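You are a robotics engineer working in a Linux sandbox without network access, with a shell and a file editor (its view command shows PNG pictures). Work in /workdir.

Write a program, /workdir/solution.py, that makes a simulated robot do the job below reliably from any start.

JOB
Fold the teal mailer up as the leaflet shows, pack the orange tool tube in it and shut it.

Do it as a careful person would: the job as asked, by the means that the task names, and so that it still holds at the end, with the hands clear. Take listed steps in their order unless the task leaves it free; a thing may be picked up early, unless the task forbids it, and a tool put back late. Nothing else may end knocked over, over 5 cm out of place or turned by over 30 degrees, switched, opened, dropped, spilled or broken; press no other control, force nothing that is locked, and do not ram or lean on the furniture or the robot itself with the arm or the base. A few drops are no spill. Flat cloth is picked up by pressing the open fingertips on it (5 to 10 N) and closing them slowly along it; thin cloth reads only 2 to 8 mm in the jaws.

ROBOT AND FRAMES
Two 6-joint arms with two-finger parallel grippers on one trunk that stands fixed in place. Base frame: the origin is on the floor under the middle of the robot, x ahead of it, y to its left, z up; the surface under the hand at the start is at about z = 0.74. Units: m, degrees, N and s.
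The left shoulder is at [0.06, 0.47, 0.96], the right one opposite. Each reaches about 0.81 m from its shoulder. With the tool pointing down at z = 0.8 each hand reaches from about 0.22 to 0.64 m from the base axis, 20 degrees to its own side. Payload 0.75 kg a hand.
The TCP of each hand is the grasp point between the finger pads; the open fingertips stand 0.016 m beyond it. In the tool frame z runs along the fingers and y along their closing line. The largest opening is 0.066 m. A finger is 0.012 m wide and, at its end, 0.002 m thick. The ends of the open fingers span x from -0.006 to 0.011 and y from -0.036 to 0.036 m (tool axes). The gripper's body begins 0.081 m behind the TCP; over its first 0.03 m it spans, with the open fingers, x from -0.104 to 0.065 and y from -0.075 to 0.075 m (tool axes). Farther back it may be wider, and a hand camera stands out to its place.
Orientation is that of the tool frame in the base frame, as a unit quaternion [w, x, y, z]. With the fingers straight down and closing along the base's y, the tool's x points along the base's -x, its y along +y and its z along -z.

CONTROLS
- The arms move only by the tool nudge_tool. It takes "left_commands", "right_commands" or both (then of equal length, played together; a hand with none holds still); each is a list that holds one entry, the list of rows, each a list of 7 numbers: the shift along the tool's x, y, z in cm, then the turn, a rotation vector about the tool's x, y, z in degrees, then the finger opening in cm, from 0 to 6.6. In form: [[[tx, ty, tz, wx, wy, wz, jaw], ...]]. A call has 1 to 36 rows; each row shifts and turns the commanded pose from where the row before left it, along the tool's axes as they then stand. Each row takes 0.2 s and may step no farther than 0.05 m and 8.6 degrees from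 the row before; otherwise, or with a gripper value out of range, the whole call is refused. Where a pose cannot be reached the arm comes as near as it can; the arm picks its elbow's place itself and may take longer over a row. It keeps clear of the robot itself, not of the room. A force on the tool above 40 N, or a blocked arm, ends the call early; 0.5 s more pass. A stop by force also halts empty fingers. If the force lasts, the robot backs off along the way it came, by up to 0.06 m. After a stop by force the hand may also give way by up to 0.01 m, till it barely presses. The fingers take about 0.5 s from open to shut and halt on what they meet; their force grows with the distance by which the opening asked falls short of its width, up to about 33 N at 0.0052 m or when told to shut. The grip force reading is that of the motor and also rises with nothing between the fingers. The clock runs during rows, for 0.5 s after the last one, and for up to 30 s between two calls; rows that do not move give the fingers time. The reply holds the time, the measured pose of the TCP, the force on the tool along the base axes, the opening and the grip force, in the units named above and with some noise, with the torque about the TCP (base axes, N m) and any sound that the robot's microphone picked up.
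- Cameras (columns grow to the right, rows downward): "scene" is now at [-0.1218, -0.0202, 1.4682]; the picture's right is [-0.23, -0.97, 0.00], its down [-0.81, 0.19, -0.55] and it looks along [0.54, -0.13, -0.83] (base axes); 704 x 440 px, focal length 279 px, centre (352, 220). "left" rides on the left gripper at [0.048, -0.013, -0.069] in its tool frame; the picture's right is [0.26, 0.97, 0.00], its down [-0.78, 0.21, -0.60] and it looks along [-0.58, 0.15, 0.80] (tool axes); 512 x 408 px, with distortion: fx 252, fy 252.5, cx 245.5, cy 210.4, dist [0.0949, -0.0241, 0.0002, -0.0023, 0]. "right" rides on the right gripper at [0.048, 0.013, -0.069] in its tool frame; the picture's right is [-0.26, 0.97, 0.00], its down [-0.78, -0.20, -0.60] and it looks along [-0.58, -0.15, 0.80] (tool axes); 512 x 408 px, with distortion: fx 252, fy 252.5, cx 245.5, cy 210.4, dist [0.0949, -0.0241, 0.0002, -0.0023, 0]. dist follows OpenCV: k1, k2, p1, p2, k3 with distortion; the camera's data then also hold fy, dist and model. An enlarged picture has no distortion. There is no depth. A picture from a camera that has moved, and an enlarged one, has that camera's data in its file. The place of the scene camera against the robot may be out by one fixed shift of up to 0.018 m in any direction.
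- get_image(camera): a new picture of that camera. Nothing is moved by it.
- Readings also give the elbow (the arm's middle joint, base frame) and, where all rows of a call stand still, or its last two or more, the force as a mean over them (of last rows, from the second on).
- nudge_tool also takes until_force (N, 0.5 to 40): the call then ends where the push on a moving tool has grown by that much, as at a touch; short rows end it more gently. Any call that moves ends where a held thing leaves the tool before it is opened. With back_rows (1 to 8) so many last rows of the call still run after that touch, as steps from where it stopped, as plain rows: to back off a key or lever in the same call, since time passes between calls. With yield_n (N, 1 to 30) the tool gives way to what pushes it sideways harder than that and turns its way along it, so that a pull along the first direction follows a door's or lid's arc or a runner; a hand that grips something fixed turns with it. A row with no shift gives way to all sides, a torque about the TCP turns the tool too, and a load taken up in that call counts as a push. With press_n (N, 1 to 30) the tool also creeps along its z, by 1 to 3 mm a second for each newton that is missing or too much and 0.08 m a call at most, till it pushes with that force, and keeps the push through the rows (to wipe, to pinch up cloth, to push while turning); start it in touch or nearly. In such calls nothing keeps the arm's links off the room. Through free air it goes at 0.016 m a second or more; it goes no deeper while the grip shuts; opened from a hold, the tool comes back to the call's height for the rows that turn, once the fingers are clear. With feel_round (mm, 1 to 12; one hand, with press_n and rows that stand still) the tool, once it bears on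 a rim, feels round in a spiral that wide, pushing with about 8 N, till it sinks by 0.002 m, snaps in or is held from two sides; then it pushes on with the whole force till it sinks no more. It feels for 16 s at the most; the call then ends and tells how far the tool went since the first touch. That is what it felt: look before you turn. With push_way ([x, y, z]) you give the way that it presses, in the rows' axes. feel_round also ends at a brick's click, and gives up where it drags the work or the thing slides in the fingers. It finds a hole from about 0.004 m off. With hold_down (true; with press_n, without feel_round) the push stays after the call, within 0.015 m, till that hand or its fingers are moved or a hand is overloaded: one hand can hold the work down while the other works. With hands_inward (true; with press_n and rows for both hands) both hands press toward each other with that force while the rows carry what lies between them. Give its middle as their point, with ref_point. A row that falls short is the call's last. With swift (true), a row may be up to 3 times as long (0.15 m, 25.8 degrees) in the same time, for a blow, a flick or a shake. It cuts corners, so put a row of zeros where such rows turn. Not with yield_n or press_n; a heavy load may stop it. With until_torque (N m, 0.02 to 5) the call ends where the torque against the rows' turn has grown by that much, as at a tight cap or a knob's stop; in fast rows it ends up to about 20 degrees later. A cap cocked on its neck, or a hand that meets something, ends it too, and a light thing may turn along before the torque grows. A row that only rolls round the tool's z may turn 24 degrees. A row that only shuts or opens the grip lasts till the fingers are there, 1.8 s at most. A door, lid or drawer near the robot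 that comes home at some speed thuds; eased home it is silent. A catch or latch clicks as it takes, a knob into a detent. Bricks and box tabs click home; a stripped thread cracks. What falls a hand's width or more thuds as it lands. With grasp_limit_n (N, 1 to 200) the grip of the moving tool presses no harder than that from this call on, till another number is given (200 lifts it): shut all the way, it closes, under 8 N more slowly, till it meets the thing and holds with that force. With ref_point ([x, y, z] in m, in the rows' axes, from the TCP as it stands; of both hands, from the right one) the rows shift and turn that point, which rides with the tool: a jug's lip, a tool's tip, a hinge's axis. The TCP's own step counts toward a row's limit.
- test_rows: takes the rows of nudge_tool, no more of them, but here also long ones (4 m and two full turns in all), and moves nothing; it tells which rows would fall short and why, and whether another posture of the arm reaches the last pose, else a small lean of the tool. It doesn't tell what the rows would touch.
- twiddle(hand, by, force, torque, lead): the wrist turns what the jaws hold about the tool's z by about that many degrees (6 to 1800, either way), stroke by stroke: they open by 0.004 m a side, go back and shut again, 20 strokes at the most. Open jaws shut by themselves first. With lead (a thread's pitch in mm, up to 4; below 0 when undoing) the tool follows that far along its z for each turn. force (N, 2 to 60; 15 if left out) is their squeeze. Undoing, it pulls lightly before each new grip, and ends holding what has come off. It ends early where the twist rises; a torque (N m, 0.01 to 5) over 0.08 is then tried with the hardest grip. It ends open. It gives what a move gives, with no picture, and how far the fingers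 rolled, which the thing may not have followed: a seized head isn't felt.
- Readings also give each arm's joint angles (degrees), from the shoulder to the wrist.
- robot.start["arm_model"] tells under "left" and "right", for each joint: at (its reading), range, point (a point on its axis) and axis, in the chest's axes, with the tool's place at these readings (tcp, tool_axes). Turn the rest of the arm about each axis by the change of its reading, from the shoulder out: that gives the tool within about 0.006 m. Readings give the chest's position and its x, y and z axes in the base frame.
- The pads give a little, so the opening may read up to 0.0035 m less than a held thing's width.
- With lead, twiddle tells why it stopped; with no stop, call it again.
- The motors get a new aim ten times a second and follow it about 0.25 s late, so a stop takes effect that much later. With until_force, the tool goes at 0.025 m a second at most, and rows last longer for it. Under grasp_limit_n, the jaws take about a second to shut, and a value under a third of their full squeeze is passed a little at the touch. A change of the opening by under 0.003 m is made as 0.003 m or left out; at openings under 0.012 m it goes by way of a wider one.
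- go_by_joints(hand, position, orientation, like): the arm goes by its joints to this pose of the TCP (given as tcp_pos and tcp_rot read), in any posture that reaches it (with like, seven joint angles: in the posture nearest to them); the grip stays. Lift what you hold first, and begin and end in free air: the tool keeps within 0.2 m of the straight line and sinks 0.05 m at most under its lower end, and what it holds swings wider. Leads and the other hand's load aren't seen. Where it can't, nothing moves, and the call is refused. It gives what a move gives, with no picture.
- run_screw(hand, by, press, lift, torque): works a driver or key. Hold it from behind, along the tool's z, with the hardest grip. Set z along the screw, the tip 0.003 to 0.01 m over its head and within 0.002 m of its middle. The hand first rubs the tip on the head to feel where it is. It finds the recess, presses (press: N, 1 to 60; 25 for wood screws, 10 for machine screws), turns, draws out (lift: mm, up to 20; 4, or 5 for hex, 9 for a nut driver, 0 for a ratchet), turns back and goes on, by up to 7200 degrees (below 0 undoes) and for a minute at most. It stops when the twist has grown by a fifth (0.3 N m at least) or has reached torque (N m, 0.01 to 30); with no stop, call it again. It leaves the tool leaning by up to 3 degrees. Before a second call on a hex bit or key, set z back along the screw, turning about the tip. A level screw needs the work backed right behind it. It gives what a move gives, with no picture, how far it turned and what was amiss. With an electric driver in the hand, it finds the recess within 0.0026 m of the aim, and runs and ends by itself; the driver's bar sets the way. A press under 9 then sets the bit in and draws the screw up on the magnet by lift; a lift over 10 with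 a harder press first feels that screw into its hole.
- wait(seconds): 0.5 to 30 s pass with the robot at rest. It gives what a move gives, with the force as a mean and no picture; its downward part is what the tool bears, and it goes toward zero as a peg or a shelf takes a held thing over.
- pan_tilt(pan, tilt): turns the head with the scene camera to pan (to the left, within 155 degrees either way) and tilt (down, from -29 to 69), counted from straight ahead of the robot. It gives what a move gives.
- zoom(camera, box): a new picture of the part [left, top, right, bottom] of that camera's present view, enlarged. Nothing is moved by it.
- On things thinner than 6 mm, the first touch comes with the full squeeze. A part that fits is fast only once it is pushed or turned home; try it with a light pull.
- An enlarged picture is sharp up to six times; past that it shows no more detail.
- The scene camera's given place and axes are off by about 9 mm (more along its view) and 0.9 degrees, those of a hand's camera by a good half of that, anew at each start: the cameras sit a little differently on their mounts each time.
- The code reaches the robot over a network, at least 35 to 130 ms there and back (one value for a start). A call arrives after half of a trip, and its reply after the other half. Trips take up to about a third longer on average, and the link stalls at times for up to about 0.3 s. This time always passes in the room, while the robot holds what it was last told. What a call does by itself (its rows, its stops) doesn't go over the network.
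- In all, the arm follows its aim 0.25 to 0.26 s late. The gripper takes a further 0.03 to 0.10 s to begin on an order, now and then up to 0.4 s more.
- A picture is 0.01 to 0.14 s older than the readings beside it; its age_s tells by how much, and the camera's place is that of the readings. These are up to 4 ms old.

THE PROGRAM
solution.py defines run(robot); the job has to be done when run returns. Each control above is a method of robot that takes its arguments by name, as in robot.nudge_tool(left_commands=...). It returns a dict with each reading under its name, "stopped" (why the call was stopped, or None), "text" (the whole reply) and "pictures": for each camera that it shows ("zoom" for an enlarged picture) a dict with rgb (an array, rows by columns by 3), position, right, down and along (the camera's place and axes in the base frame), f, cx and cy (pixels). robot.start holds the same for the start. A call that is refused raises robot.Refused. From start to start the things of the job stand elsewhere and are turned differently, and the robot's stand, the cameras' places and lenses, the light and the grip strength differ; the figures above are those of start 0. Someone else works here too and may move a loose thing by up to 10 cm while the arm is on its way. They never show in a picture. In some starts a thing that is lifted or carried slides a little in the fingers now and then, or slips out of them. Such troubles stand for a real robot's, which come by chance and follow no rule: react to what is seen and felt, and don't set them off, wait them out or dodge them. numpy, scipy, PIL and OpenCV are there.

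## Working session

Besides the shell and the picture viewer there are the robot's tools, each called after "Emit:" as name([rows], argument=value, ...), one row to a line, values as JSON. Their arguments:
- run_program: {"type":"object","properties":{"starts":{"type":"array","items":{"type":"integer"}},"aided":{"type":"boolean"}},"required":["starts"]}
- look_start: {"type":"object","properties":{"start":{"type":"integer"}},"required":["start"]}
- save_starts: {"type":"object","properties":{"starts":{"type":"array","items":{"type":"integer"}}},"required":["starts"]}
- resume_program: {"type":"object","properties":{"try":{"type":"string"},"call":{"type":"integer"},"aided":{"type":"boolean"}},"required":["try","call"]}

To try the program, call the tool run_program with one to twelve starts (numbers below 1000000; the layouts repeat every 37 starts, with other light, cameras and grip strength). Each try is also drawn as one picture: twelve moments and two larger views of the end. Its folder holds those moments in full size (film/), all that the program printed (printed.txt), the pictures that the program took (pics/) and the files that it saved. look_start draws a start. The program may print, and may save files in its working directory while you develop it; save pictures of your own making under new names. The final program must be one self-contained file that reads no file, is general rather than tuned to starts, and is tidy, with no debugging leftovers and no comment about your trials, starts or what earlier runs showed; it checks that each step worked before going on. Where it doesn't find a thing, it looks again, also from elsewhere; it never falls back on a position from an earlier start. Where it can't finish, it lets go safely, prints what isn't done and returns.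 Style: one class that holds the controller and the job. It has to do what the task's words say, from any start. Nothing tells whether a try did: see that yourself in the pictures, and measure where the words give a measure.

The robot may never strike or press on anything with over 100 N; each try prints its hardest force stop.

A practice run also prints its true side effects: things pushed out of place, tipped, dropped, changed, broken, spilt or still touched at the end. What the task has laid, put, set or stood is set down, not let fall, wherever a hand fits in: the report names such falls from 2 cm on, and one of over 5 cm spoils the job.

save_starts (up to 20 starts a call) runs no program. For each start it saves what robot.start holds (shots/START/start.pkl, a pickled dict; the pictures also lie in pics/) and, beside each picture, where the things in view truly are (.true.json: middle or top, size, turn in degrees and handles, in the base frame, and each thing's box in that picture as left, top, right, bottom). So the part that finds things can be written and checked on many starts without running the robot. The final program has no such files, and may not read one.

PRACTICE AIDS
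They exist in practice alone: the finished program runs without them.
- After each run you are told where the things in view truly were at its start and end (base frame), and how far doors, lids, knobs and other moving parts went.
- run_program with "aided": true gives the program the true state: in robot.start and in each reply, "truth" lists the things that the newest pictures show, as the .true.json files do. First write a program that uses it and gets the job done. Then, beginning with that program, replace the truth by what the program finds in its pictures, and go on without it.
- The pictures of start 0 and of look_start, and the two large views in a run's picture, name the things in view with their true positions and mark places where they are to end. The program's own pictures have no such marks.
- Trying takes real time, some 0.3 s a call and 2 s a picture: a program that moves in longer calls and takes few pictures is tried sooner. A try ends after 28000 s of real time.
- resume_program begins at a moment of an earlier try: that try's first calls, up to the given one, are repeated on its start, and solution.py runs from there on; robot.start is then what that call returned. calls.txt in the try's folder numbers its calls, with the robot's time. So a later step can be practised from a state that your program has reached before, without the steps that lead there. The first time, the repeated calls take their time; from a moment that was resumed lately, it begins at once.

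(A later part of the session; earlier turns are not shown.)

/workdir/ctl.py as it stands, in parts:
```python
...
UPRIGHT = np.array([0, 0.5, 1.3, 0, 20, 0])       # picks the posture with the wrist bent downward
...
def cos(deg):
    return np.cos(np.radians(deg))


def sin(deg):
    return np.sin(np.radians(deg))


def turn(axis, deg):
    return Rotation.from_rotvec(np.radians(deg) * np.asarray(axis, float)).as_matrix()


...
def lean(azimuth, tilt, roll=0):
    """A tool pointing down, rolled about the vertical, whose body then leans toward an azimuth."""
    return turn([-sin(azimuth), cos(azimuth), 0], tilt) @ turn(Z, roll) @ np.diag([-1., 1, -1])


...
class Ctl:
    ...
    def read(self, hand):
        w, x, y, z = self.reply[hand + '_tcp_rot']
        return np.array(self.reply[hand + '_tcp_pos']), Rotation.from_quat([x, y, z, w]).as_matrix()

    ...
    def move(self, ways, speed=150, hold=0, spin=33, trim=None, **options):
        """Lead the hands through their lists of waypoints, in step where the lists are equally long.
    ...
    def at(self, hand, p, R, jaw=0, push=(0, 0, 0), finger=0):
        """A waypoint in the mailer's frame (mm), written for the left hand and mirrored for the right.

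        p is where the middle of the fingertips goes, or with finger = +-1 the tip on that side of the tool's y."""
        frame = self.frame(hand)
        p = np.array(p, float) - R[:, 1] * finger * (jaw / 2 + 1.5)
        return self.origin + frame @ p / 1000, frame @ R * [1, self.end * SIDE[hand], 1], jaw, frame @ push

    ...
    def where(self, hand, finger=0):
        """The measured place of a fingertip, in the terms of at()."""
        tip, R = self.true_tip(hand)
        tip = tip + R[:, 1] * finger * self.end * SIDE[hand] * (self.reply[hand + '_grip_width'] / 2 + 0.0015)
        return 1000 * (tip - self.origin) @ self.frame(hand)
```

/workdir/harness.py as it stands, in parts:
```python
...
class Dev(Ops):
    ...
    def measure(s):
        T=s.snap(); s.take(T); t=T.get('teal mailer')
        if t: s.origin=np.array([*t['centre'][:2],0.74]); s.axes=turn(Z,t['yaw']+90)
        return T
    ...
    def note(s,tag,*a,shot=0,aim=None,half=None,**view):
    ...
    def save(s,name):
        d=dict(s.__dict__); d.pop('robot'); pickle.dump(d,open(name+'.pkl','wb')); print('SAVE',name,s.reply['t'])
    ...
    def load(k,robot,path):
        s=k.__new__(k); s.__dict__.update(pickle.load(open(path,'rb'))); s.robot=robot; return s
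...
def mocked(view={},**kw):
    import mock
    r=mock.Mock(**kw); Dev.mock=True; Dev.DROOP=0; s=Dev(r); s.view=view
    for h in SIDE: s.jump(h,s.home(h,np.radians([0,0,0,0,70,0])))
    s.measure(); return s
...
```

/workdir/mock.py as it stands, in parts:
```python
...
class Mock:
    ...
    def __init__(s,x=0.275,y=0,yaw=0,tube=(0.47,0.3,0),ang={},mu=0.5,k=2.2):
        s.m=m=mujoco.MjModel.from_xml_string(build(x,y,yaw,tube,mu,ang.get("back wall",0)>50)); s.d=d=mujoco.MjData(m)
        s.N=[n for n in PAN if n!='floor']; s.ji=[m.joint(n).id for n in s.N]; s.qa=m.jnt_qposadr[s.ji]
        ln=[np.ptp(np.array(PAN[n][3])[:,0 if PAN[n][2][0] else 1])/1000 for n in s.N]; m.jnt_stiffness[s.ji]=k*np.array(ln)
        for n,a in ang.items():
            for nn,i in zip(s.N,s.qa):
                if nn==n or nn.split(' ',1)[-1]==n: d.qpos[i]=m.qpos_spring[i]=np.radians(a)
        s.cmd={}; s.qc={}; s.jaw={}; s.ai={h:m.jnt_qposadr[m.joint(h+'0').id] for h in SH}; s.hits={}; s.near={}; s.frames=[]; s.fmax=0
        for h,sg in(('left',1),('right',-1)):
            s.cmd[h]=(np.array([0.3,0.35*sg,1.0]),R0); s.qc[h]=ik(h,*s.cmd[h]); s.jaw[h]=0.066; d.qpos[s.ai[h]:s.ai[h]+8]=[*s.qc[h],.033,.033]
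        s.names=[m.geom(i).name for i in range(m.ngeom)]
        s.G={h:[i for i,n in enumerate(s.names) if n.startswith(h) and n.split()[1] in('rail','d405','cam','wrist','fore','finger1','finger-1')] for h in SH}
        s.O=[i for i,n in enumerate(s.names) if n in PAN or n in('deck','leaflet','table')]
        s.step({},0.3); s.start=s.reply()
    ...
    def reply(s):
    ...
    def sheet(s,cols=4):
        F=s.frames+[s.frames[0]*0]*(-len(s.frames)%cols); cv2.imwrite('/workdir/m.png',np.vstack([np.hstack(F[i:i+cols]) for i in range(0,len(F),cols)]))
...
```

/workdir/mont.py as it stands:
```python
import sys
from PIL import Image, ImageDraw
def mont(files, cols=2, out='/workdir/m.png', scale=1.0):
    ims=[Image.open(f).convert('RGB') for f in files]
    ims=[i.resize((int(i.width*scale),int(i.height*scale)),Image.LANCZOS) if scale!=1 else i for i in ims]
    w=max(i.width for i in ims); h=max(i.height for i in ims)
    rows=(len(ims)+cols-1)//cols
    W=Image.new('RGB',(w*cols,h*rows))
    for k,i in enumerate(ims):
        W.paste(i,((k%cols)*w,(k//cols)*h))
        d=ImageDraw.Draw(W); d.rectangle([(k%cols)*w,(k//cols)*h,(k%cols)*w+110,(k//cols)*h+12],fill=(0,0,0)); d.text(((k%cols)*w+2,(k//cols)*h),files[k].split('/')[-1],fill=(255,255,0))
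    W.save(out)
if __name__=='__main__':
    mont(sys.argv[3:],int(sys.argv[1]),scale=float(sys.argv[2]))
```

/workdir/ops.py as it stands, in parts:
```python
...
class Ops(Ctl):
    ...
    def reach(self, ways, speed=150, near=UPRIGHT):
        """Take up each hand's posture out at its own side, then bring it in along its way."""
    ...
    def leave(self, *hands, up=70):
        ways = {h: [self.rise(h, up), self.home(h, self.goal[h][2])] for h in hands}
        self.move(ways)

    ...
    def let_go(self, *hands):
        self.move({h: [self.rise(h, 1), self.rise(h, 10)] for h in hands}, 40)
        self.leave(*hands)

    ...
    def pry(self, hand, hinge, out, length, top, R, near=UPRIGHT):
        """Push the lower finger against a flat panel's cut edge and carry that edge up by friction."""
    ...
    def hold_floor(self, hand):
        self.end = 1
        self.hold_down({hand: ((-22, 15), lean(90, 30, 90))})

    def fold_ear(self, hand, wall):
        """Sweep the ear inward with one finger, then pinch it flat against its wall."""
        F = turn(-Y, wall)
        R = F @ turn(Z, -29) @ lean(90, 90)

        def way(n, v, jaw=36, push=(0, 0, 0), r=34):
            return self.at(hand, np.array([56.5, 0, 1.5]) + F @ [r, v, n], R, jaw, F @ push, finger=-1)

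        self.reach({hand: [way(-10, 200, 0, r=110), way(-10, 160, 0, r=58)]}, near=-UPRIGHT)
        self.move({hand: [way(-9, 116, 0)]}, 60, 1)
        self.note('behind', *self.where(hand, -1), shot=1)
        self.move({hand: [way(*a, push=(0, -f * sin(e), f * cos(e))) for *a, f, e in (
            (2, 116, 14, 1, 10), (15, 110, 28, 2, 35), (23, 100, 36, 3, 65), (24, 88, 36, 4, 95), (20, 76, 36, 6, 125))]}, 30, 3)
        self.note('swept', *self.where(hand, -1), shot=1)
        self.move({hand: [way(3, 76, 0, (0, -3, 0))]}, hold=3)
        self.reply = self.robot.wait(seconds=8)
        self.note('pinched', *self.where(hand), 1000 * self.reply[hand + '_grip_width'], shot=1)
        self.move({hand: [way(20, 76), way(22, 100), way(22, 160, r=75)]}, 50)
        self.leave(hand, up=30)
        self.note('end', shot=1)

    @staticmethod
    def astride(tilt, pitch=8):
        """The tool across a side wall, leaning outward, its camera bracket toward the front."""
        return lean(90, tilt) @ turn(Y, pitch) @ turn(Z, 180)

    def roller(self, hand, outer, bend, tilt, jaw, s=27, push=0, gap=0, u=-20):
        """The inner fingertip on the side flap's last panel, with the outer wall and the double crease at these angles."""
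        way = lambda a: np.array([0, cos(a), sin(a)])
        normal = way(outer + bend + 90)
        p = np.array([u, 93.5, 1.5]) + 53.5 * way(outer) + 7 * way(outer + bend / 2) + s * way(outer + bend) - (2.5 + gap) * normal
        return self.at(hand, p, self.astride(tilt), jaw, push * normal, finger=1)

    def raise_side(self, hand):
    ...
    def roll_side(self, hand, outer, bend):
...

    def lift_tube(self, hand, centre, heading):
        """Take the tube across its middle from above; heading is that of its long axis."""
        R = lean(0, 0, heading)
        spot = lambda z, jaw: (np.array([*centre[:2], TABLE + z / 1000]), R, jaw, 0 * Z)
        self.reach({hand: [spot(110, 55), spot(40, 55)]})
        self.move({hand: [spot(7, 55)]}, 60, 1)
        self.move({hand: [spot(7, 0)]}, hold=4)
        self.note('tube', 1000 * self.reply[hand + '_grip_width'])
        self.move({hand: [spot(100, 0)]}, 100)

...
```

```bash
cd /workdir && python3 - <<'E'
import re
t=open('ops.py').read()
a=t.index('    def fold_ear'); b=t.index('    @staticmethod\n    def astride')
t=t[:a]+'''    def fold_ear(self, hand, wall=78):
        """Sweep the ear inward with one finger, low down so that its wall stays put, then pinch it to the wall."""
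        F = turn(-Y, wall)
        R = F @ turn(Z, -33) @ lean(90, 90)

        def way(n, v, jaw, r=25, push=(0, 0, 0)):
            return self.at(hand, np.array([56.5, 0, 1.5]) + F @ [r, v, n], R, jaw, F @ push, finger=-1)

        self.reach({hand: [way(-10, 200, 0, 110), way(-10, 165, 0, 54)]}, near=-UPRIGHT)
        self.move({hand: [way(-9, 126, 0)]}, 60, 1)
        self.move({hand: [way(*a) for a in ((4, 126, 14), (18, 120, 30), (27, 110, 40), (31, 98, 44), (30, 86, 44), (22, 74, 36))]}, 35, 1)
        self.move({hand: [way(3, 74, 0, push=(0, -3, 0))]}, hold=3)
        self.note('pinched', *self.where(hand), 1000 * self.reply[hand + '_grip_width'])
        self.move({hand: [way(22, 74, 36), way(24, 100, 36), way(24, 160, 36, 70)]}, 60)
        self.leave(hand, up=30)
        self.note('end', shot=1)

'''+t[b:]
open('ops.py','w').write(t)
E
tail -1 runs/034_start18/calls.txt; cat > solution.py <<'E'
import sys; sys.path.insert(0,'/workdir')
from harness import *
def run(robot):
    s=Dev.load(robot,'/workdir/runs/034_start18/b.pkl'); s.quiet=False
    s.half=38; s.aim=(0,120,30)
    s.measure()
    s.raise_side('left'); s.save('c'); s.roll_side('left',55,20); s.save('d')
E
```

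```text
151 303.1 s zoom
```

Emit:
resume_program(try="034_start18", call=151, aided=true)

```text
start 18: the program ran to its end; ended at 352 s after 35 calls; force stops 0; side effects: mailer is still touched; mailer left side is still touched; mailer left roll is still touched; mailer left inner is still touched; picture: runs/035_start18/film.png
truly, at the start (base frame, m): teal mailer middle [0.322, -0.048, 0.741], turned -89.0 degrees; orange tool tube middle [0.538, 0.152, 0.753], turned -7.0 degrees; teal mailer inside top [0.326, -0.048, 0.743], turned -89.0 degrees; teal mailer right back ear middle [0.406, -0.161, 0.741], turned to 0.0 degrees (shut 90.0, open 0.0); teal mailer right wall top middle [0.325, -0.198, 0.741], turned to 0.0 degrees (shut 90.0, open 0.0); teal mailer right outer wall middle [0.325, -0.168, 0.741], turned to -0.0 degrees (shut 90.0, open 0.0); teal mailer right inner wall middle [0.326, -0.228, 0.741], turned to 0.0 degrees (shut 90.0, open 0.0); teal mailer left wall top middle [0.319, 0.101, 0.741], turned to 0.0 degrees (shut 90.0, open 0.0); teal mailer left inner wall middle [0.319, 0.131, 0.741], turned to 0.0 degrees (shut 90.0, open 0.0); teal mailer left outer wall middle [0.32, 0.072, 0.741], turned to -0.0 degrees (shut 90.0, open 0.0); teal mailer right lid wing middle [0.49, -0.146, 0.741], turned to 0.0 degrees (shut 90.0, open 0.0); teal mailer right front ear middle [0.243, -0.165, 0.741], turned to -0.0 degrees (shut 90.0, open 0.0); teal mailer left back ear middle [0.402, 0.068, 0.741], turned to 0.0 degrees (shut 90.0, open 0.0); teal mailer back wall middle [0.406, -0.047, 0.741], turned to -0.0 degrees (shut 90.0, open 0.0); teal mailer left front ear middle [0.238, 0.065, 0.741], turned to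 -0.0 degrees (shut 90.0, open 0.0); teal mailer lid middle [0.487, -0.045, 0.741], turned to -0.0 degrees (shut 90.0, open 0.0)
truly, at the end (base frame, m): teal mailer middle [0.384, -0.004, 0.741], turned -90.0 degrees; orange tool tube middle [0.478, 0.31, 0.753], turned 0.0 degrees; teal mailer inside top [0.388, -0.004, 0.743], turned -90.0 degrees; teal mailer left wall top middle [0.383, 0.081, 0.797], turned to 2.7 degrees (shut 90.0, open 0.0); teal mailer left inner wall middle [0.383, 0.056, 0.791], turned to 98.8 degrees (shut 90.0, open 0.0); teal mailer left front ear middle [0.337, 0.076, 0.774], turned to 115.0 degrees (shut 90.0, open 0.0); teal mailer left outer wall middle [0.383, 0.085, 0.768], turned to 99.1 degrees (shut 90.0, open 0.0); teal mailer front wall middle [0.316, -0.004, 0.765], turned to 66.1 degrees (shut 90.0, open 0.0); teal mailer back wall middle [0.451, -0.003, 0.766], turned to 65.4 degrees (shut 90.0, open 0.0); teal mailer right outer wall middle [0.384, -0.124, 0.742], turned to 0.2 degrees (shut 90.0, open 0.0); teal mailer right front ear middle [0.317, -0.118, 0.764], turned to -0.9 degrees (shut 90.0, open 0.0); teal mailer right back ear middle [0.451, -0.118, 0.764], turned to -0.4 degrees (shut 90.0, open 0.0); teal mailer right wall top middle [0.384, -0.153, 0.742], turned to 0.4 degrees (shut 90.0, open 0.0); teal mailer left lid wing middle [0.485, 0.098, 0.841], turned to -0.6 degrees (shut 90.0, open 0.0); teal mailer lid middle [0.484, -0.003, 0.84], turned to 0.8 degrees (shut 90.0, open 0.0); teal mailer right inner wall middle [0.384, -0.183, 0.742], turned to -0.0 degrees (shut 90.0, open 0.0)
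truly, parts that move: teal mailer right back ear turns from 90 (shut) to 0 (open) degrees: 0 at the start, -0.4 to 0 on the way, -0.4 at the end; teal mailer right wall top turns from 90 (shut) to 0 (open) degrees: 0 at the start, 0 to 0.4 on the way, 0.4 at the end; teal mailer right outer wall turns from 90 (shut) to 0 (open) degrees: -0 at the start, -0.4 to 0.2 on the way, 0.2 at the end; teal mailer right inner wall turns from 90 (shut) to 0 (open) degrees: 0 at the start, 0 to 0 on the way, -0 at the end; teal mailer left wall top turns from 90 (shut) to 0 (open) degrees: 0 at the start, 0 to 47.9 on the way, 2.7 at the end; teal mailer left inner wall turns from 90 (shut) to 0 (open) degrees: 0 at the start, 0 to 98.8 on the way, 98.8 at the end; teal mailer left outer wall turns from 90 (shut) to 0 (open) degrees: -0 at the start, -0 to 103.9 on the way, 99.1 at the end; teal mailer right lid wing turns from 90 (shut) to 0 (open) degrees: 0 at the start, 0 to 0 on the way, 0 at the end
pry -3.8 -1.0 rerr[4 0 3]
pried  | bw=77 fw=76 lbe=92 lfe=92 liw=4 llw=-1 lwt=10 l=1 rfe=-1 | M[0 0 0] 0 t0 rerr[3 1 3]
under -6.9 137.1 13.0 | bw=77 fw=76 lbe=92 lfe=92 liw=5 llw=-1 low=22 lwt=12 l=1 rfe=-1 | M[0 0 0] 0 t0 lerr[ 3  2 -1] rerr[4 1 3]
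up -11.5 87.3 43.5 | bw=73 fw=73 lbe=147 lfe=148 liw=5 llw=-1 low=102 lwt=11 l=1 rfe=-1 | M[0 0 0] 0 t0 lF[-6 10  3] rerr[4 1 3]
free  | bw=68 fw=69 lbe=92 lfe=92 liw=5 llw=-1 low=59 lwt=11 l=1 rfe=-1 | M[0 0 0] 0 t0 rerr[4 1 3]
SAVE c 338.4
before  | bw=68 fw=69 lbe=92 lfe=92 liw=5 llw=-1 low=59 lwt=11 l=1 rfe=-1 | M[0 0 0] 0 t0 rerr[4 1 3]
roll 75.0 42.0 60.0 46.0 -21.6 93.8 85.2 | bw=68 fw=69 lbe=92 lfe=92 liw=5 llw=-1 low=86 lwt=11 l=1 rfe=-1 | M[0 0 0] 0 t0 lerr[-1 -3  1] rerr[4 1 3]
roll 90.0 62.0 55.0 48.0 -21.7 66.8 74.8 | bw=68 fw=69 lbe=117 lfe=118 liw=13 llw=-1 low=99 lwt=28 l=1 rfe=-1 | M[0 0 0] 0 t0 rerr[4 1 3]
roll 90.0 90.0 40.0 44.0 -21.6 60.8 64.5 | bw=68 fw=69 lbe=124 lfe=125 liw=15 llw=-1 low=100 lwt=48 l=1 rfe=-1 | M[0 0 0] 0 t0 rerr[4 1 3]
roll 90.0 115.0 27.0 38.0 -20.9 61.0 55.2 | bw=67 fw=68 lbe=121 lfe=121 liw=53 llw=-1 low=100 lwt=40 l=1 rfe=-1 | M[1 0 0] 0 t0 lerr[-1 -1  5] rerr[4 1 3]
roll 90.0 140.0 14.0 30.0 -20.6 61.1 54.1 | bw=67 fw=68 lbe=120 lfe=120 liw=61 llw=-1 low=100 lwt=36 l=1 rfe=-1 | M[1 0 0] 0 t0 lerr[ 0 -6 15] rerr[4 1 3]
pinch -20.6 77.3 53.2 19.1 | bw=65 fw=66 lbe=113 lfe=115 liw=99 llw=-1 low=99 lwt=3 l=1 rfe=-1 | M[1 0 0] 0 t0 lerr[  5 -13  25] rerr[4 1 3]
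angles: [47.8, 42.5, 0.0, 91.9, 42.0, 31.6, 95.2]
right_elbow: [0.2259, -0.287, 1.1411]
left joints allow a turn about the tool's z of: [220.0, -130.0]
chest position: [-0.0005, -0.0001, 0.96]
chest axes: [[1.0, 0.0, 0.0006], [0.0, 1.0, 0.0001], [-0.0006, -0.0001, 1.0]]
head pan, tilt: [-23.0, 45.9]
SAVE d 352.0
```

```bash
cd /workdir && python3 mont.py 3 0.72 $(ls runs/035_start18/pics/*zoom.png | tail -11)
```

```text
(no output)
```

View /workdir/m.png

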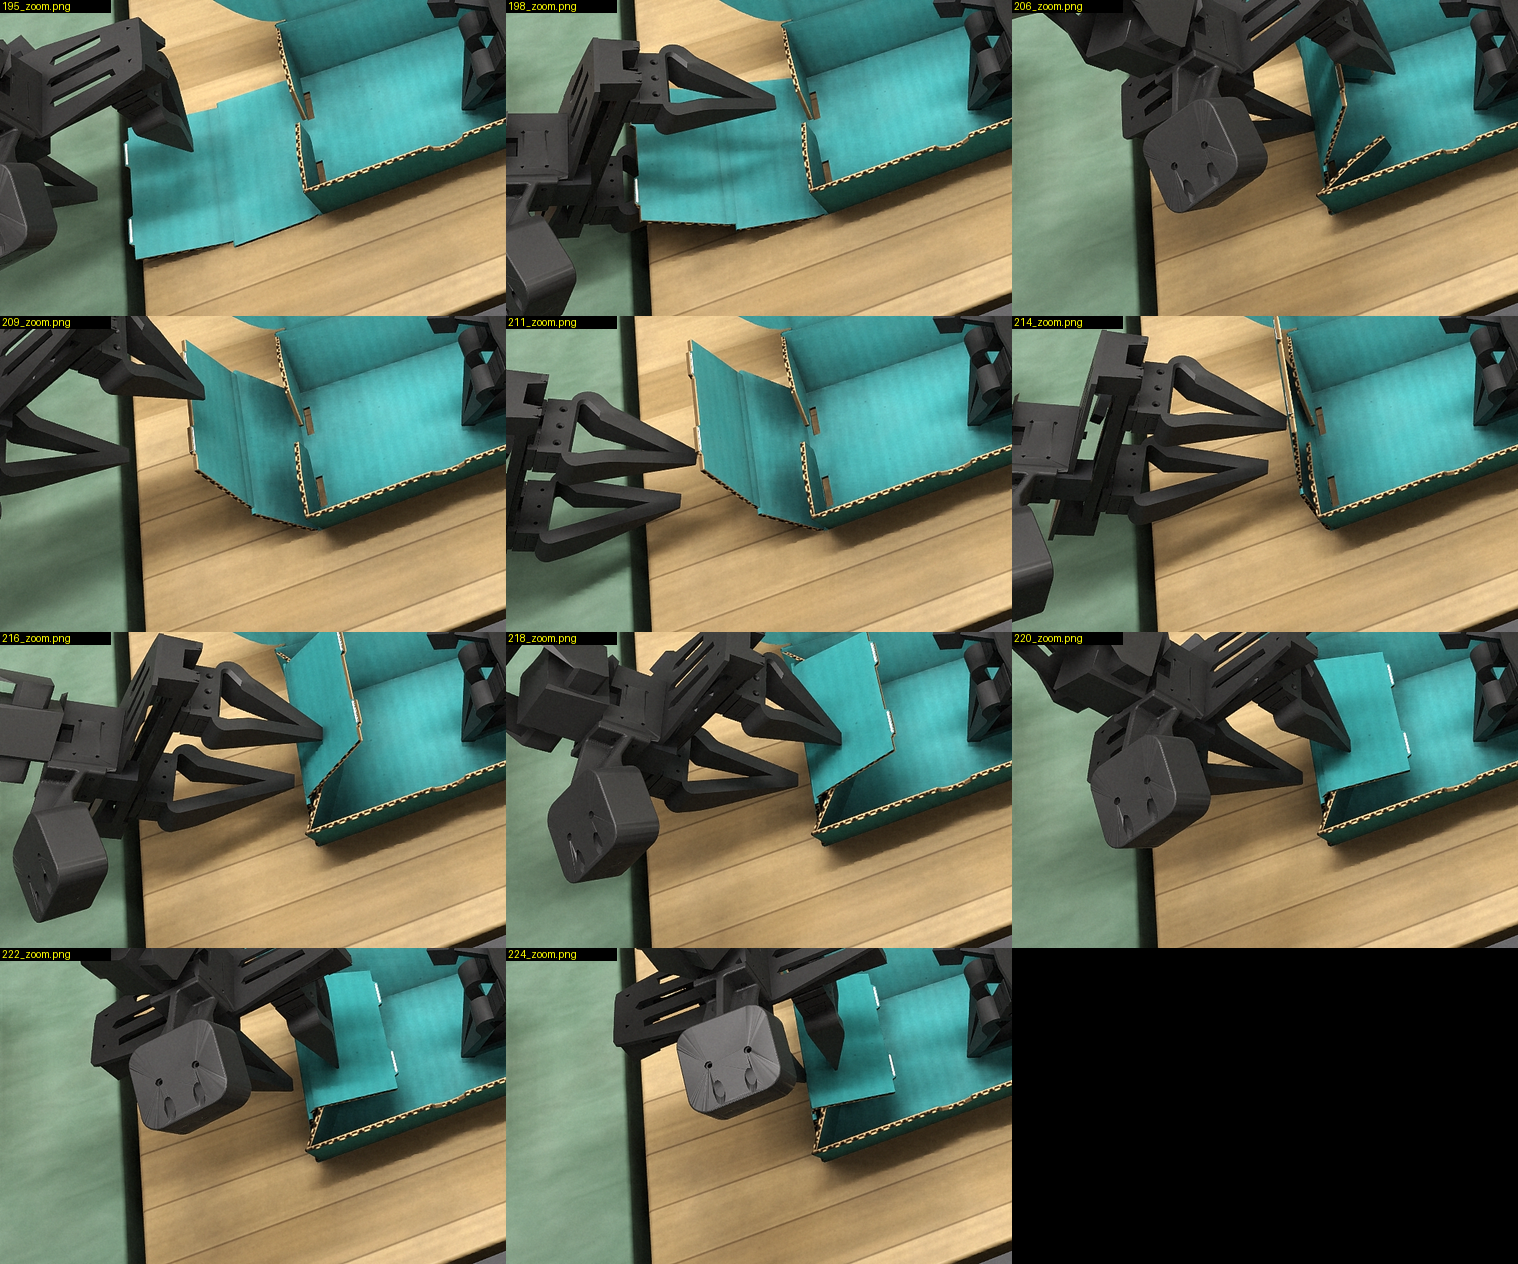

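```bash
cd /workdir && python3 - <<'E'
t=open('ops.py').read()
a=t.index('    def roller'); b=t.index('    def lift_tube')
t=t[:a]+'''    def roller(self, hand, outer, bend, r, push, s=42, tilt=None, jaw=None, u=-15):
        """One fingertip on the side flap's last panel and the other behind its outer wall, at these crease angles."""
        way = lambda a: np.array([0, cos(a), sin(a)])
        hinge = np.array([u, 93.5, 1.5])
        inner = hinge + 53.5 * way(outer) + 7 * way(outer + bend / 2) + s * way(outer + bend) - 2 * way(outer + bend + 90)
        if tilt is None:
            span = inner - (hinge + r * way(outer) - 2 * way(outer + 90))
            tilt, jaw = np.degrees(np.arctan2(span[2], -span[1])), np.linalg.norm(span) - 1.5
        return self.at(hand, inner, self.astride(tilt, 6), jaw, (0, *push), finger=1)

    def raise_side(self, hand):
        self.pry(hand, (0, 150), 90, 56.5, 65, self.astride(15, 0), -UPRIGHT)
        self.note('pried', shot=1)

    def roll_side(self, hand):
        flat = lambda v, z: self.at(hand, (-15, v, z), self.astride(57, 6), 0, finger=1)
        way = lambda *a, **k: self.roller(hand, *a, **k)
        self.move({hand: [flat(235, 40), flat(222, 8)]}, 80)
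        self.move({hand: [flat(210, 7), flat(197, 7)]}, 40, 1)
        self.note('under', *self.where(hand, 1), shot=1)
        for a, jaw in (((3, 40, 0, (-2, 1)), 0), ((25, 50, 0, (-2, 0)), 40), ((50, 58, 0, (-3, 0)), 53)):
            self.move({hand: [way(*a, tilt=57, jaw=jaw)]}, 40, 1, 20)
            self.note('roll', *a[:2], *self.where(hand, 1), shot=1)
        for a in ((70, 66, 44, (-4, -1)), (86, 80, 44, (-5, -2)), (87, 110, 38, (-5, -4)), (87, 140, 25, (-5, -6)), (88, 160, 17, (-5, -7))):
            self.move({hand: [way(*a)]}, 30, 1, 20)
            self.note('roll', *a[:2], *self.where(hand, 1), shot=1)
        self.move({hand: [self.at(hand, (-15, 90, 14), self.astride(0, 6), 0, (0, -3, -6))]}, 30, 3)
        self.note('pinch', *self.where(hand), 1000 * self.reply[hand + '_grip_width'], shot=1)
        print(self.reply['text'][:200], [k for k in self.reply if 'left' not in k and 'right' not in k])

'''+t[b:]
open('ops.py','w').write(t)
t=open('mock.py').read()
t=t.replace("m.jnt_stiffness[s.ji]=k*np.array(ln)","m.jnt_stiffness[s.ji]=k*np.array(ln); m.dof_frictionloss[m.jnt_dofadr[s.ji]]=k*np.array(ln)*0.09")
open('mock.py','w').write(t)
E
cat > m1.py <<'E'
from harness import *
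s=mocked(dict(az=176,el=8,half=0.17,at=(0.385,0.07,0.81)),x=0.385,y=-0.03,yaw=0,tube=(.3,.6,0),ang={'back wall':76,'front wall':77,'back ear':92,'front ear':92}); s.robot.m.geom('leaflet').pos[0]=0.595
try:
    s.hold_floor('right')
    s.raise_side('left'); s.roll_side('left')
except Trouble as e: print(e)
s.robot.sheet(4)
E
python3 m1.py | sed 's/rbe=9[0-9] //;s/rfe=9[0-9] //'
```

```text
pry 0.1 2.8 | bw=75 fw=77 lbe=92 lfe=92 liw=-3 low=3 lwt=-2 row=1 | M[2 3 0] 0 t0 lerr[-1  4  1] rerr[2 4 3] T[-2  1 26] [L f-1|table 20] [L f-1|L inner 6]
pried  | bw=75 fw=77 lbe=92 lfe=92 liw=9 low=3 lwt=10 row=1 | M[1 1 0] 1 t0 rerr[2 4 3] T[-2 -3 26] [L f-1|L inner 8]
under 2.9 224.8 17.4 | bw=75 fw=77 lbe=92 lfe=92 liw=9 low=3 lwt=10 row=1 | M[1 1 0] 1 t0 lerr[18 27 11] rerr[3 5 3] T[-2 -1 24] [L rail|table 58] NEAR [L rail|table -0]
roll 3.0 40.0 -17.4 185.2 34.6 | bw=76 fw=77 lbe=92 lfe=92 liw=15 low=10 lwt=17 row=1 | M[1 1 0] 1 t0 lerr[-2 -1  1] rerr[2 5 2] T[-5 -5 35] [L f1|L inner 1] NEAR [L rail|table 1]
roll 25.0 50.0 -14.5 157.7 71.9 | bw=76 fw=77 lbe=92 lfe=92 liw=22 low=27 lwt=28 row=1 | M[-1  1  0] 2 t0 lerr[ 1 -2  2] rerr[1 5 3] T[-1  2 26] [L f1|L inner 1]
roll 50.0 58.0 -16.4 114.9 94.2 | bw=75 fw=77 lbe=92 lfe=92 liw=22 low=33 lwt=29 row=3 | M[-2  0 -1] 2 t0 lerr[-1 -3  4] rerr[0 4 2] T[-16  -4  60] [L f1|L inner 3] [L f-1|L inner 8]
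roll 70.0 66.0 -18.5 72.0 101.6 | bw=78 fw=77 lbe=99 lfe=99 liw=38 low=53 lwt=76 row=1 | M[  7 -10   0] 15 t0 lerr[ -3 -10  12] rerr[11 -4  2] T[-9 -3 45] [L f-1|L inner 17] [L back ear|L inner 3] [L front ear|L inner 1]
roll 86.0 80.0 -4.3 59.6 74.4 | bw=88 fw=77 lbe=92 lfe=92 liw=56 llw=-24 low=24 lwt=70 l=1 row=1 | M[ 10 -11   0] 15 t0 lerr[9 7 2] rerr[13 -4  3] T[ 2  6 32] [L back ear|L inner 1] [L f-1|L inner 9] [L front ear|L inner 1] [L cam|L wing 16] NEAR [L cam|L wing -0]
roll 87.0 110.0 10.7 69.4 51.3 | bw=92 fw=77 lbe=92 lfe=92 liw=52 llw=-30 low=11 lwt=62 row=1 | M[ 16 -17   0] 11 t0 lerr[22 19  3] rerr[18 -7  2] T[-1 15 45] [L cam|L wing 22] [L f-1|L inner 4] NEAR [L cam|L wing -0] [R rail|lid 4] [L rail|lid 6] [L rail|tuck flap 5]
roll 87.0 140.0 20.9 85.0 37.5 | bw=92 fw=77 lbe=92 lfe=92 liw=51 llw=-28 low=9 lwt=62 l=-8 row=1 | M[ 16 -18   0] 10 t0 lerr[33 25 10] rerr[18 -7  2] T[ 2 16 49] [floor|L back ear 1] [floor|R back ear 1] [L cam|L wing 24] [L f-1|L inner 5] NEAR [L rail|tuck flap 7] [L cam|L wing -0] [R rail|lid 4] [L rail|lid 7]
the left hand cannot reach [0.37  0.054 0.758]
```

View /workdir/m.png

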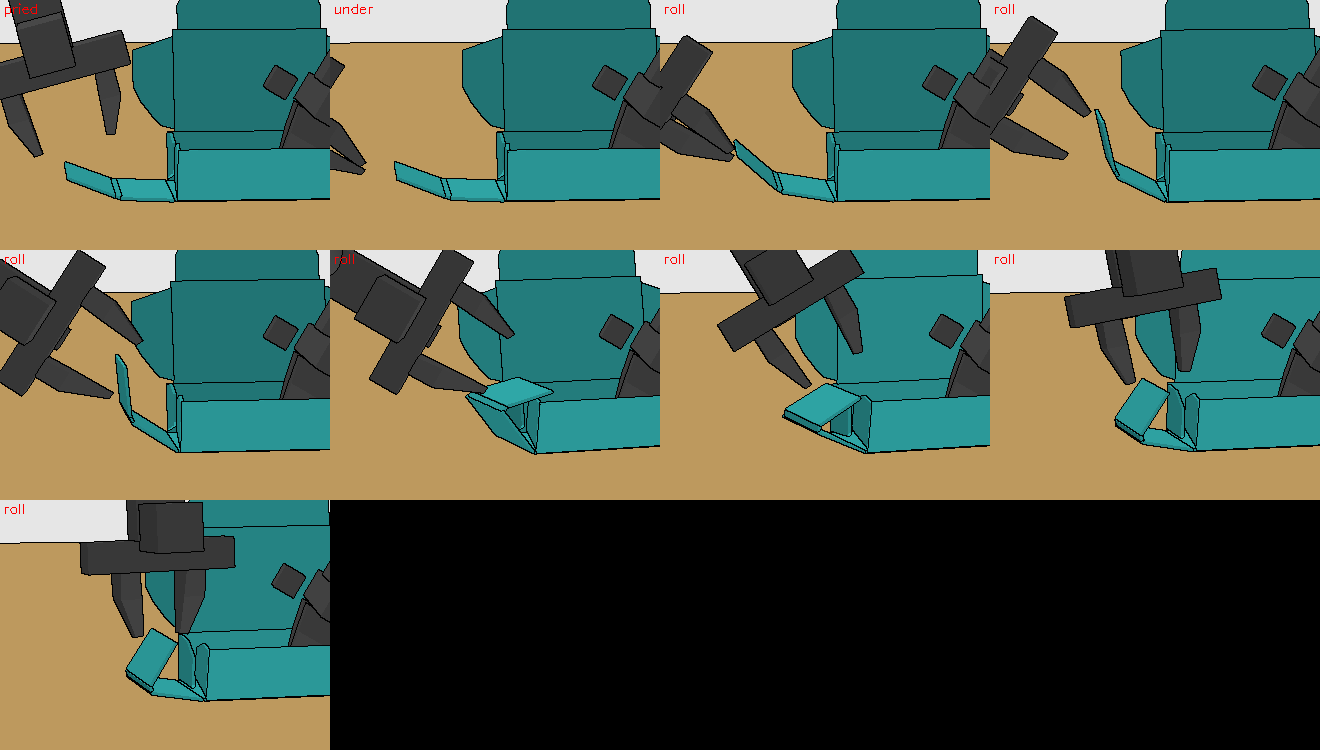

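```bash
cd /workdir && python3 - <<'E'
t=open('ops.py').read()
a=t.index('    def raise_side'); b=t.index("        for a in ((70, 66, 44")
t=t[:a]+'''    def raise_side(self, hand):
        self.pry(hand, (0, 150), 90, 56.5, 55, self.astride(15, 0), -UPRIGHT)
        self.note('pried', shot=1)
        flat = lambda v, z: self.at(hand, (-10, v, z), self.astride(57, 0), 66, finger=-1)

        def way(a, tilt, gap=0, r=42):
            p = np.array([-10, 93.5, 1.5]) + turn(X, a) @ [0, r, -2.5 - gap]
            return self.at(hand, p, self.astride(tilt, 0), 66, finger=-1)

        self.move({hand: [flat(235, 40), flat(222, 6)]}, 80)
        self.move({hand: [flat(205, 3), flat(190, 4), flat(170, 10), flat(150, 14), flat(135, 14)]}, 40, 1)
        self.move({hand: [way(45, 50), way(65, 44), way(84, 36)]}, 40, 5)
        self.note('up', *self.where(hand, -1), shot=1)
        self.move({hand: [way(60, 40), way(40, 44), way(40, 44, 6), way(40, 50, 18, 125)]}, 80)
        self.note('free', shot=1)

    def roll_side(self, hand):
        way = lambda *a, **k: self.roller(hand, *a, **k)
        self.move({hand: [way(25, 16, 0, (0, 0), s=75, tilt=60, jaw=50), way(31, 16, 0, (0, 0), s=40, tilt=64, jaw=50)]}, 80)
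        self.note('before', shot=1)
        for a in ((58, 28, 0, (-2, 0)), (74, 48, 0, (-3, -1))):
            self.move({hand: [way(*a, s=40, tilt=64, jaw=52)]}, 40, 1, 20)
            self.note('roll', *a[:2], *self.where(hand, 1), shot=1)
'''+t[b:].replace("(70, 66, 44, (-4, -1)), (86, 80, 44, (-5, -2))","(85, 75, 44, (-5, -2))")
open('ops.py','w').write(t)
E
sed -i 's/y=-0.03/y=0/' m1.py; python3 m1.py | sed 's/rbe=9[0-9] //;s/rfe=9[0-9] //'
```

```text
pry 0.1 3.1 | bw=75 fw=77 lbe=92 lfe=92 liw=-2 low=2 lwt=-2 row=1 | M[2 3 0] -0 t0 lerr[0 4 1] rerr[1 4 3] T[-3  1 25] [L f-1|table 21] [L f-1|L inner 5]
pried  | bw=75 fw=77 lbe=92 lfe=92 liw=9 low=1 lwt=10 row=1 | M[2 1 0] 0 t0 rerr[2 3 3] T[-2 -4 26] [L f-1|L inner 8]
up -7.4 105.7 38.0 | bw=75 fw=77 lbe=92 lfe=92 liw=9 low=76 lwt=10 row=1 | M[1 0 0] 0 t0 lerr[ 3  5 -5] rerr[3 4 3] T[ 1  2 28] [L f-1|L inner 1] [L f-1|L top 2] [L f-1|L outer 6]
free  | bw=75 fw=77 lbe=92 lfe=92 liw=9 low=38 lwt=10 row=1 | M[1 0 0] 1 t0 rerr[2 4 2] T[-7 -7 40] [L f-1|L outer 7]
before  | bw=75 fw=77 lbe=92 lfe=92 liw=9 low=38 lwt=10 row=1 | M[1 0 0] 0 t0 rerr[2 4 2] T[-7 -6 40]  NEAR [L rail|table 5]
roll 58.0 28.0 -13.7 126.6 96.4 | bw=75 fw=77 lbe=92 lfe=92 liw=18 low=54 lwt=20 row=1 | M[-1  0  0] 1 t0 lerr[ 1 -2  3] rerr[1 5 2] T[-7 -4 32] [L f1|L inner 2] NEAR [L rail|table 6]
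roll 74.0 48.0 -14.8 86.1 93.5 | bw=75 fw=77 lbe=92 lfe=92 liw=25 low=72 lwt=29 row=1 | M[-3  0  0] 2 t0 rerr[0 5 3] T[-2 -2 28] [L f1|L inner 2] [L f-1|L outer 1]
roll 85.0 75.0 -15.6 51.4 80.0 | bw=76 fw=77 lbe=94 lfe=93 liw=30 low=90 lwt=35 row=1 | M[-3  0  0] 2 t0 lerr[ 0 -4  3] rerr[0 5 3] T[ 1  0 29] [L f1|L inner 2] [L f-1|L outer 3] [L front ear|L outer 1] [L back ear|L outer 1]
roll 87.0 110.0 -20.9 47.2 46.1 | bw=77 fw=78 lbe=99 lfe=99 liw=53 low=91 lwt=57 row=1 | M[-8  1  0] 6 t0 lerr[-6 -2 -3] rerr[-4  5  2] T[-4 -4 48] [L f-1|L outer 8] [L f1|L inner 4] [L front ear|L outer 4] [L front ear|L top 1] [L back ear|L outer 5] [L back ear|L top 2] NEAR [L rail|R cam 26]
roll 87.0 140.0 -17.6 55.7 31.8 | bw=78 fw=78 lbe=96 lfe=96 liw=80 low=91 lwt=55 row=1 | M[-8 -1  0] 7 t0 lerr[-3 -3  3] rerr[-3  4  2] T[ 4  4 16] [L front ear|L outer 9] [L front ear|L top 9] [L front ear|L inner 10] [L back ear|L outer 10] [L back ear|L top 11] [L back ear|L inner 13] [L f-1|L outer 12] [L f1|L inner 7] NEAR [L rail|R cam 10] [L cam|L wing 5] [L cam|lid 6]
the left hand cannot reach [0.37  0.084 0.758]
```

View /workdir/m.png

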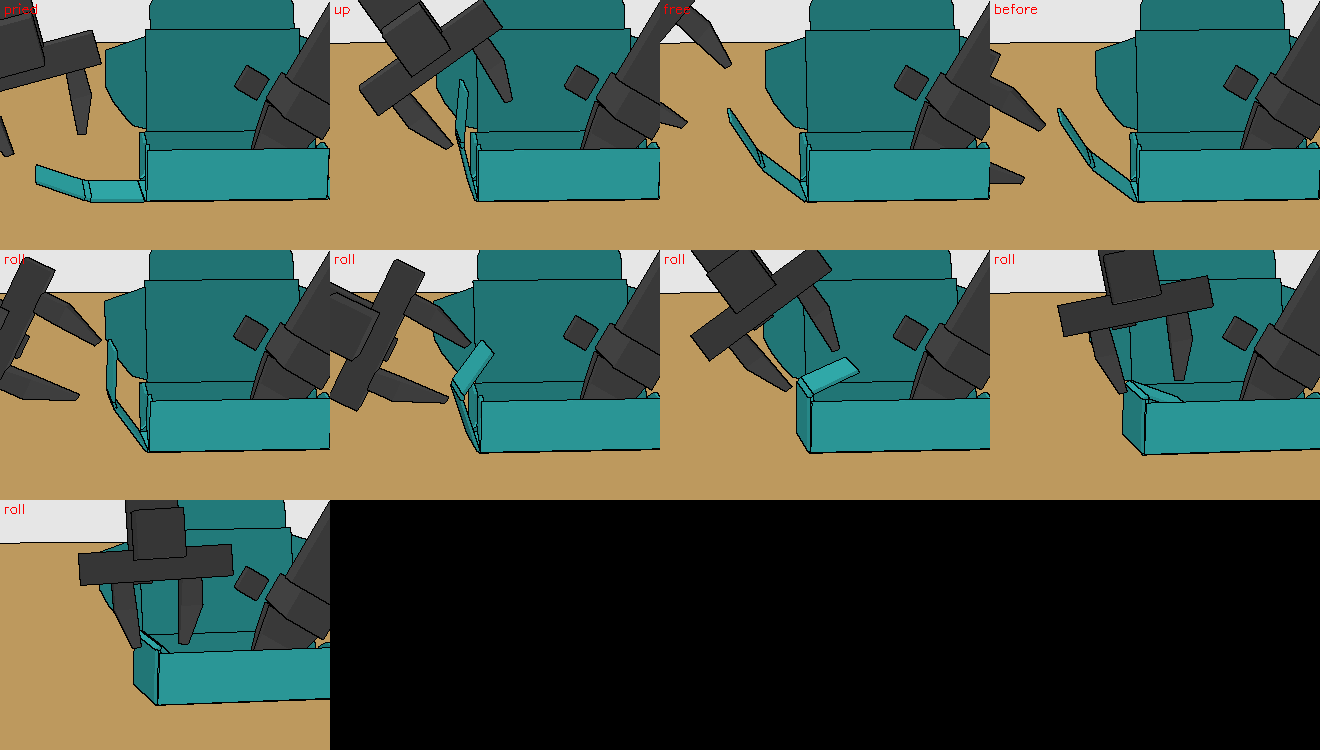

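```bash
cd /workdir && sed -i 's/self.astride(tilt, 6), jaw, (0, \*push)/self.astride(tilt, 12), jaw, (0, *push)/; s/tilt=None, jaw=None, u=-15/tilt=None, jaw=None, u=-24/; s/self.at(hand, (-15, 90, 14), self.astride(0, 6), 0/self.at(hand, (-24, 90, 14), self.astride(1, 12), 0/' ops.py && python3 m1.py | sed 's/rbe=9[0-9] //;s/rfe=9[0-9] //' | tail -7
```

```text
roll 74.0 48.0 -24.7 85.8 93.5 | bw=76 fw=77 lbe=92 lfe=92 liw=25 low=72 lwt=29 row=1 | M[-3  0  0] 2 t0 lerr[-1 -2 -1] rerr[0 4 2] T[-9 -5 34] [L f1|L inner 3] [L f-1|L outer 2]
roll 85.0 75.0 -24.4 51.1 80.0 | bw=76 fw=77 lbe=94 lfe=94 liw=31 low=90 lwt=35 row=1 | M[-3  0  0] 3 t0 lerr[ 0 -5  3] rerr[0 5 3] T[-8  0 28] [L f-1|L outer 3] [L f1|L inner 2] [L front ear|L outer 1] [L back ear|L outer 1]
roll 87.0 110.0 -30.3 45.5 46.9 | bw=78 fw=78 lbe=99 lfe=99 liw=53 low=91 lwt=57 l=1 row=1 | M[-8  0  0] 6 t0 lerr[-6 -4 -2] rerr[-4  5  2] T[-16  -7  43] [L f1|L inner 6] [L f-1|L outer 11] [L front ear|L outer 3] [L front ear|L top 1] [L back ear|L outer 4] [L back ear|L top 2] NEAR [L rail|R cam 24] [L cam|L wing 8]
roll 87.0 140.0 -28.9 54.3 29.8 | bw=79 fw=79 lbe=96 lfe=96 liw=81 low=91 lwt=56 row=2 | M[-8 -1  0] 8 t0 lerr[-5 -5  1] rerr[-3  3  2] T[-7 -8 62] [L front ear|L outer 7] [L back ear|L outer 8] [L f-1|L outer 11] [L front ear|L top 11] [L front ear|L inner 12] [L back ear|L top 11] [L back ear|L inner 12] [L f1|L inner 7] NEAR [L rail|R cam 6] [L cam|L wing 4] [L cam|lid 6]
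roll 88.0 160.0 -27.9 64.7 17.2 | bw=80 fw=80 lbe=91 lfe=91 liw=100 low=89 lwt=60 l=-1 row=2 | M[-6 -3  0] 8 t0 lerr[-4 -6 -1] rerr[-1  2  2] T[-14  -6  34] [L front ear|L top 30] [L front ear|L inner 21] [L back ear|L top 30] [L back ear|L inner 20] [L f-1|L outer 10] [L f1|L inner 10] NEAR [L rail|R cam 4] [L cam|lid 2] [L cam|L wing 0]
pinch -25.1 88.4 15.5 8.4 | bw=85 fw=85 lbe=90 lfe=90 liw=92 llw=-4 low=88 lwt=90 l=-9 row=1 | M[-5 -1  0] 6 t0 rerr[0 5 3] T[0 3 5] [L front ear|L top 80] [L front ear|L inner 68] [L back ear|L top 87] [L back ear|L inner 74] [L f-1|L outer 38] [L f1|L inner 42] [L front ear|L outer 4] [L cam|L wing 3] NEAR [L rail|R cam 11] [L cam|lid 1] [L cam|L wing -0]
 ['stopped', 'text', 't', 'pictures', 'truth']
```

```bash
cd /workdir && sed -i 's/self.astride(tilt, 12), jaw, (0, \*push)/self.astride(max(tilt, 4), 10), jaw, (0, *push)/; s/tilt=None, jaw=None, u=-24/tilt=None, jaw=None, u=-26/; s/self.at(hand, (-24, 90, 14), self.astride(1, 12), 0/self.at(hand, (-26, 90, 14), self.astride(4, 10), 0/; s/((-22, 15), lean(90, 30, 90))/((-24, 25), lean(90, 30, 90))/' ops.py && cat > solution.py <<'E'
import sys; sys.path.insert(0,'/workdir')
from harness import *
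def run(robot):
    s=Dev.load(robot,'/workdir/runs/034_start18/b.pkl'); s.quiet=False
    s.half=34; s.aim=(0,100,40)
    s.let_go('right'); s.measure(); s.hold_floor('right')
    s.raise_side('left'); s.save('c'); s.roll_side('left'); s.save('d')
    s.move({'left':[s.at('left',(-26,90,14),s.astride(4,10),24),s.at('left',(-26,90,90),s.astride(4,10),24)]},60); s.leave('left',up=20); s.note('end',shot=1); s.save('e')
E
```

```text
(no output)
```

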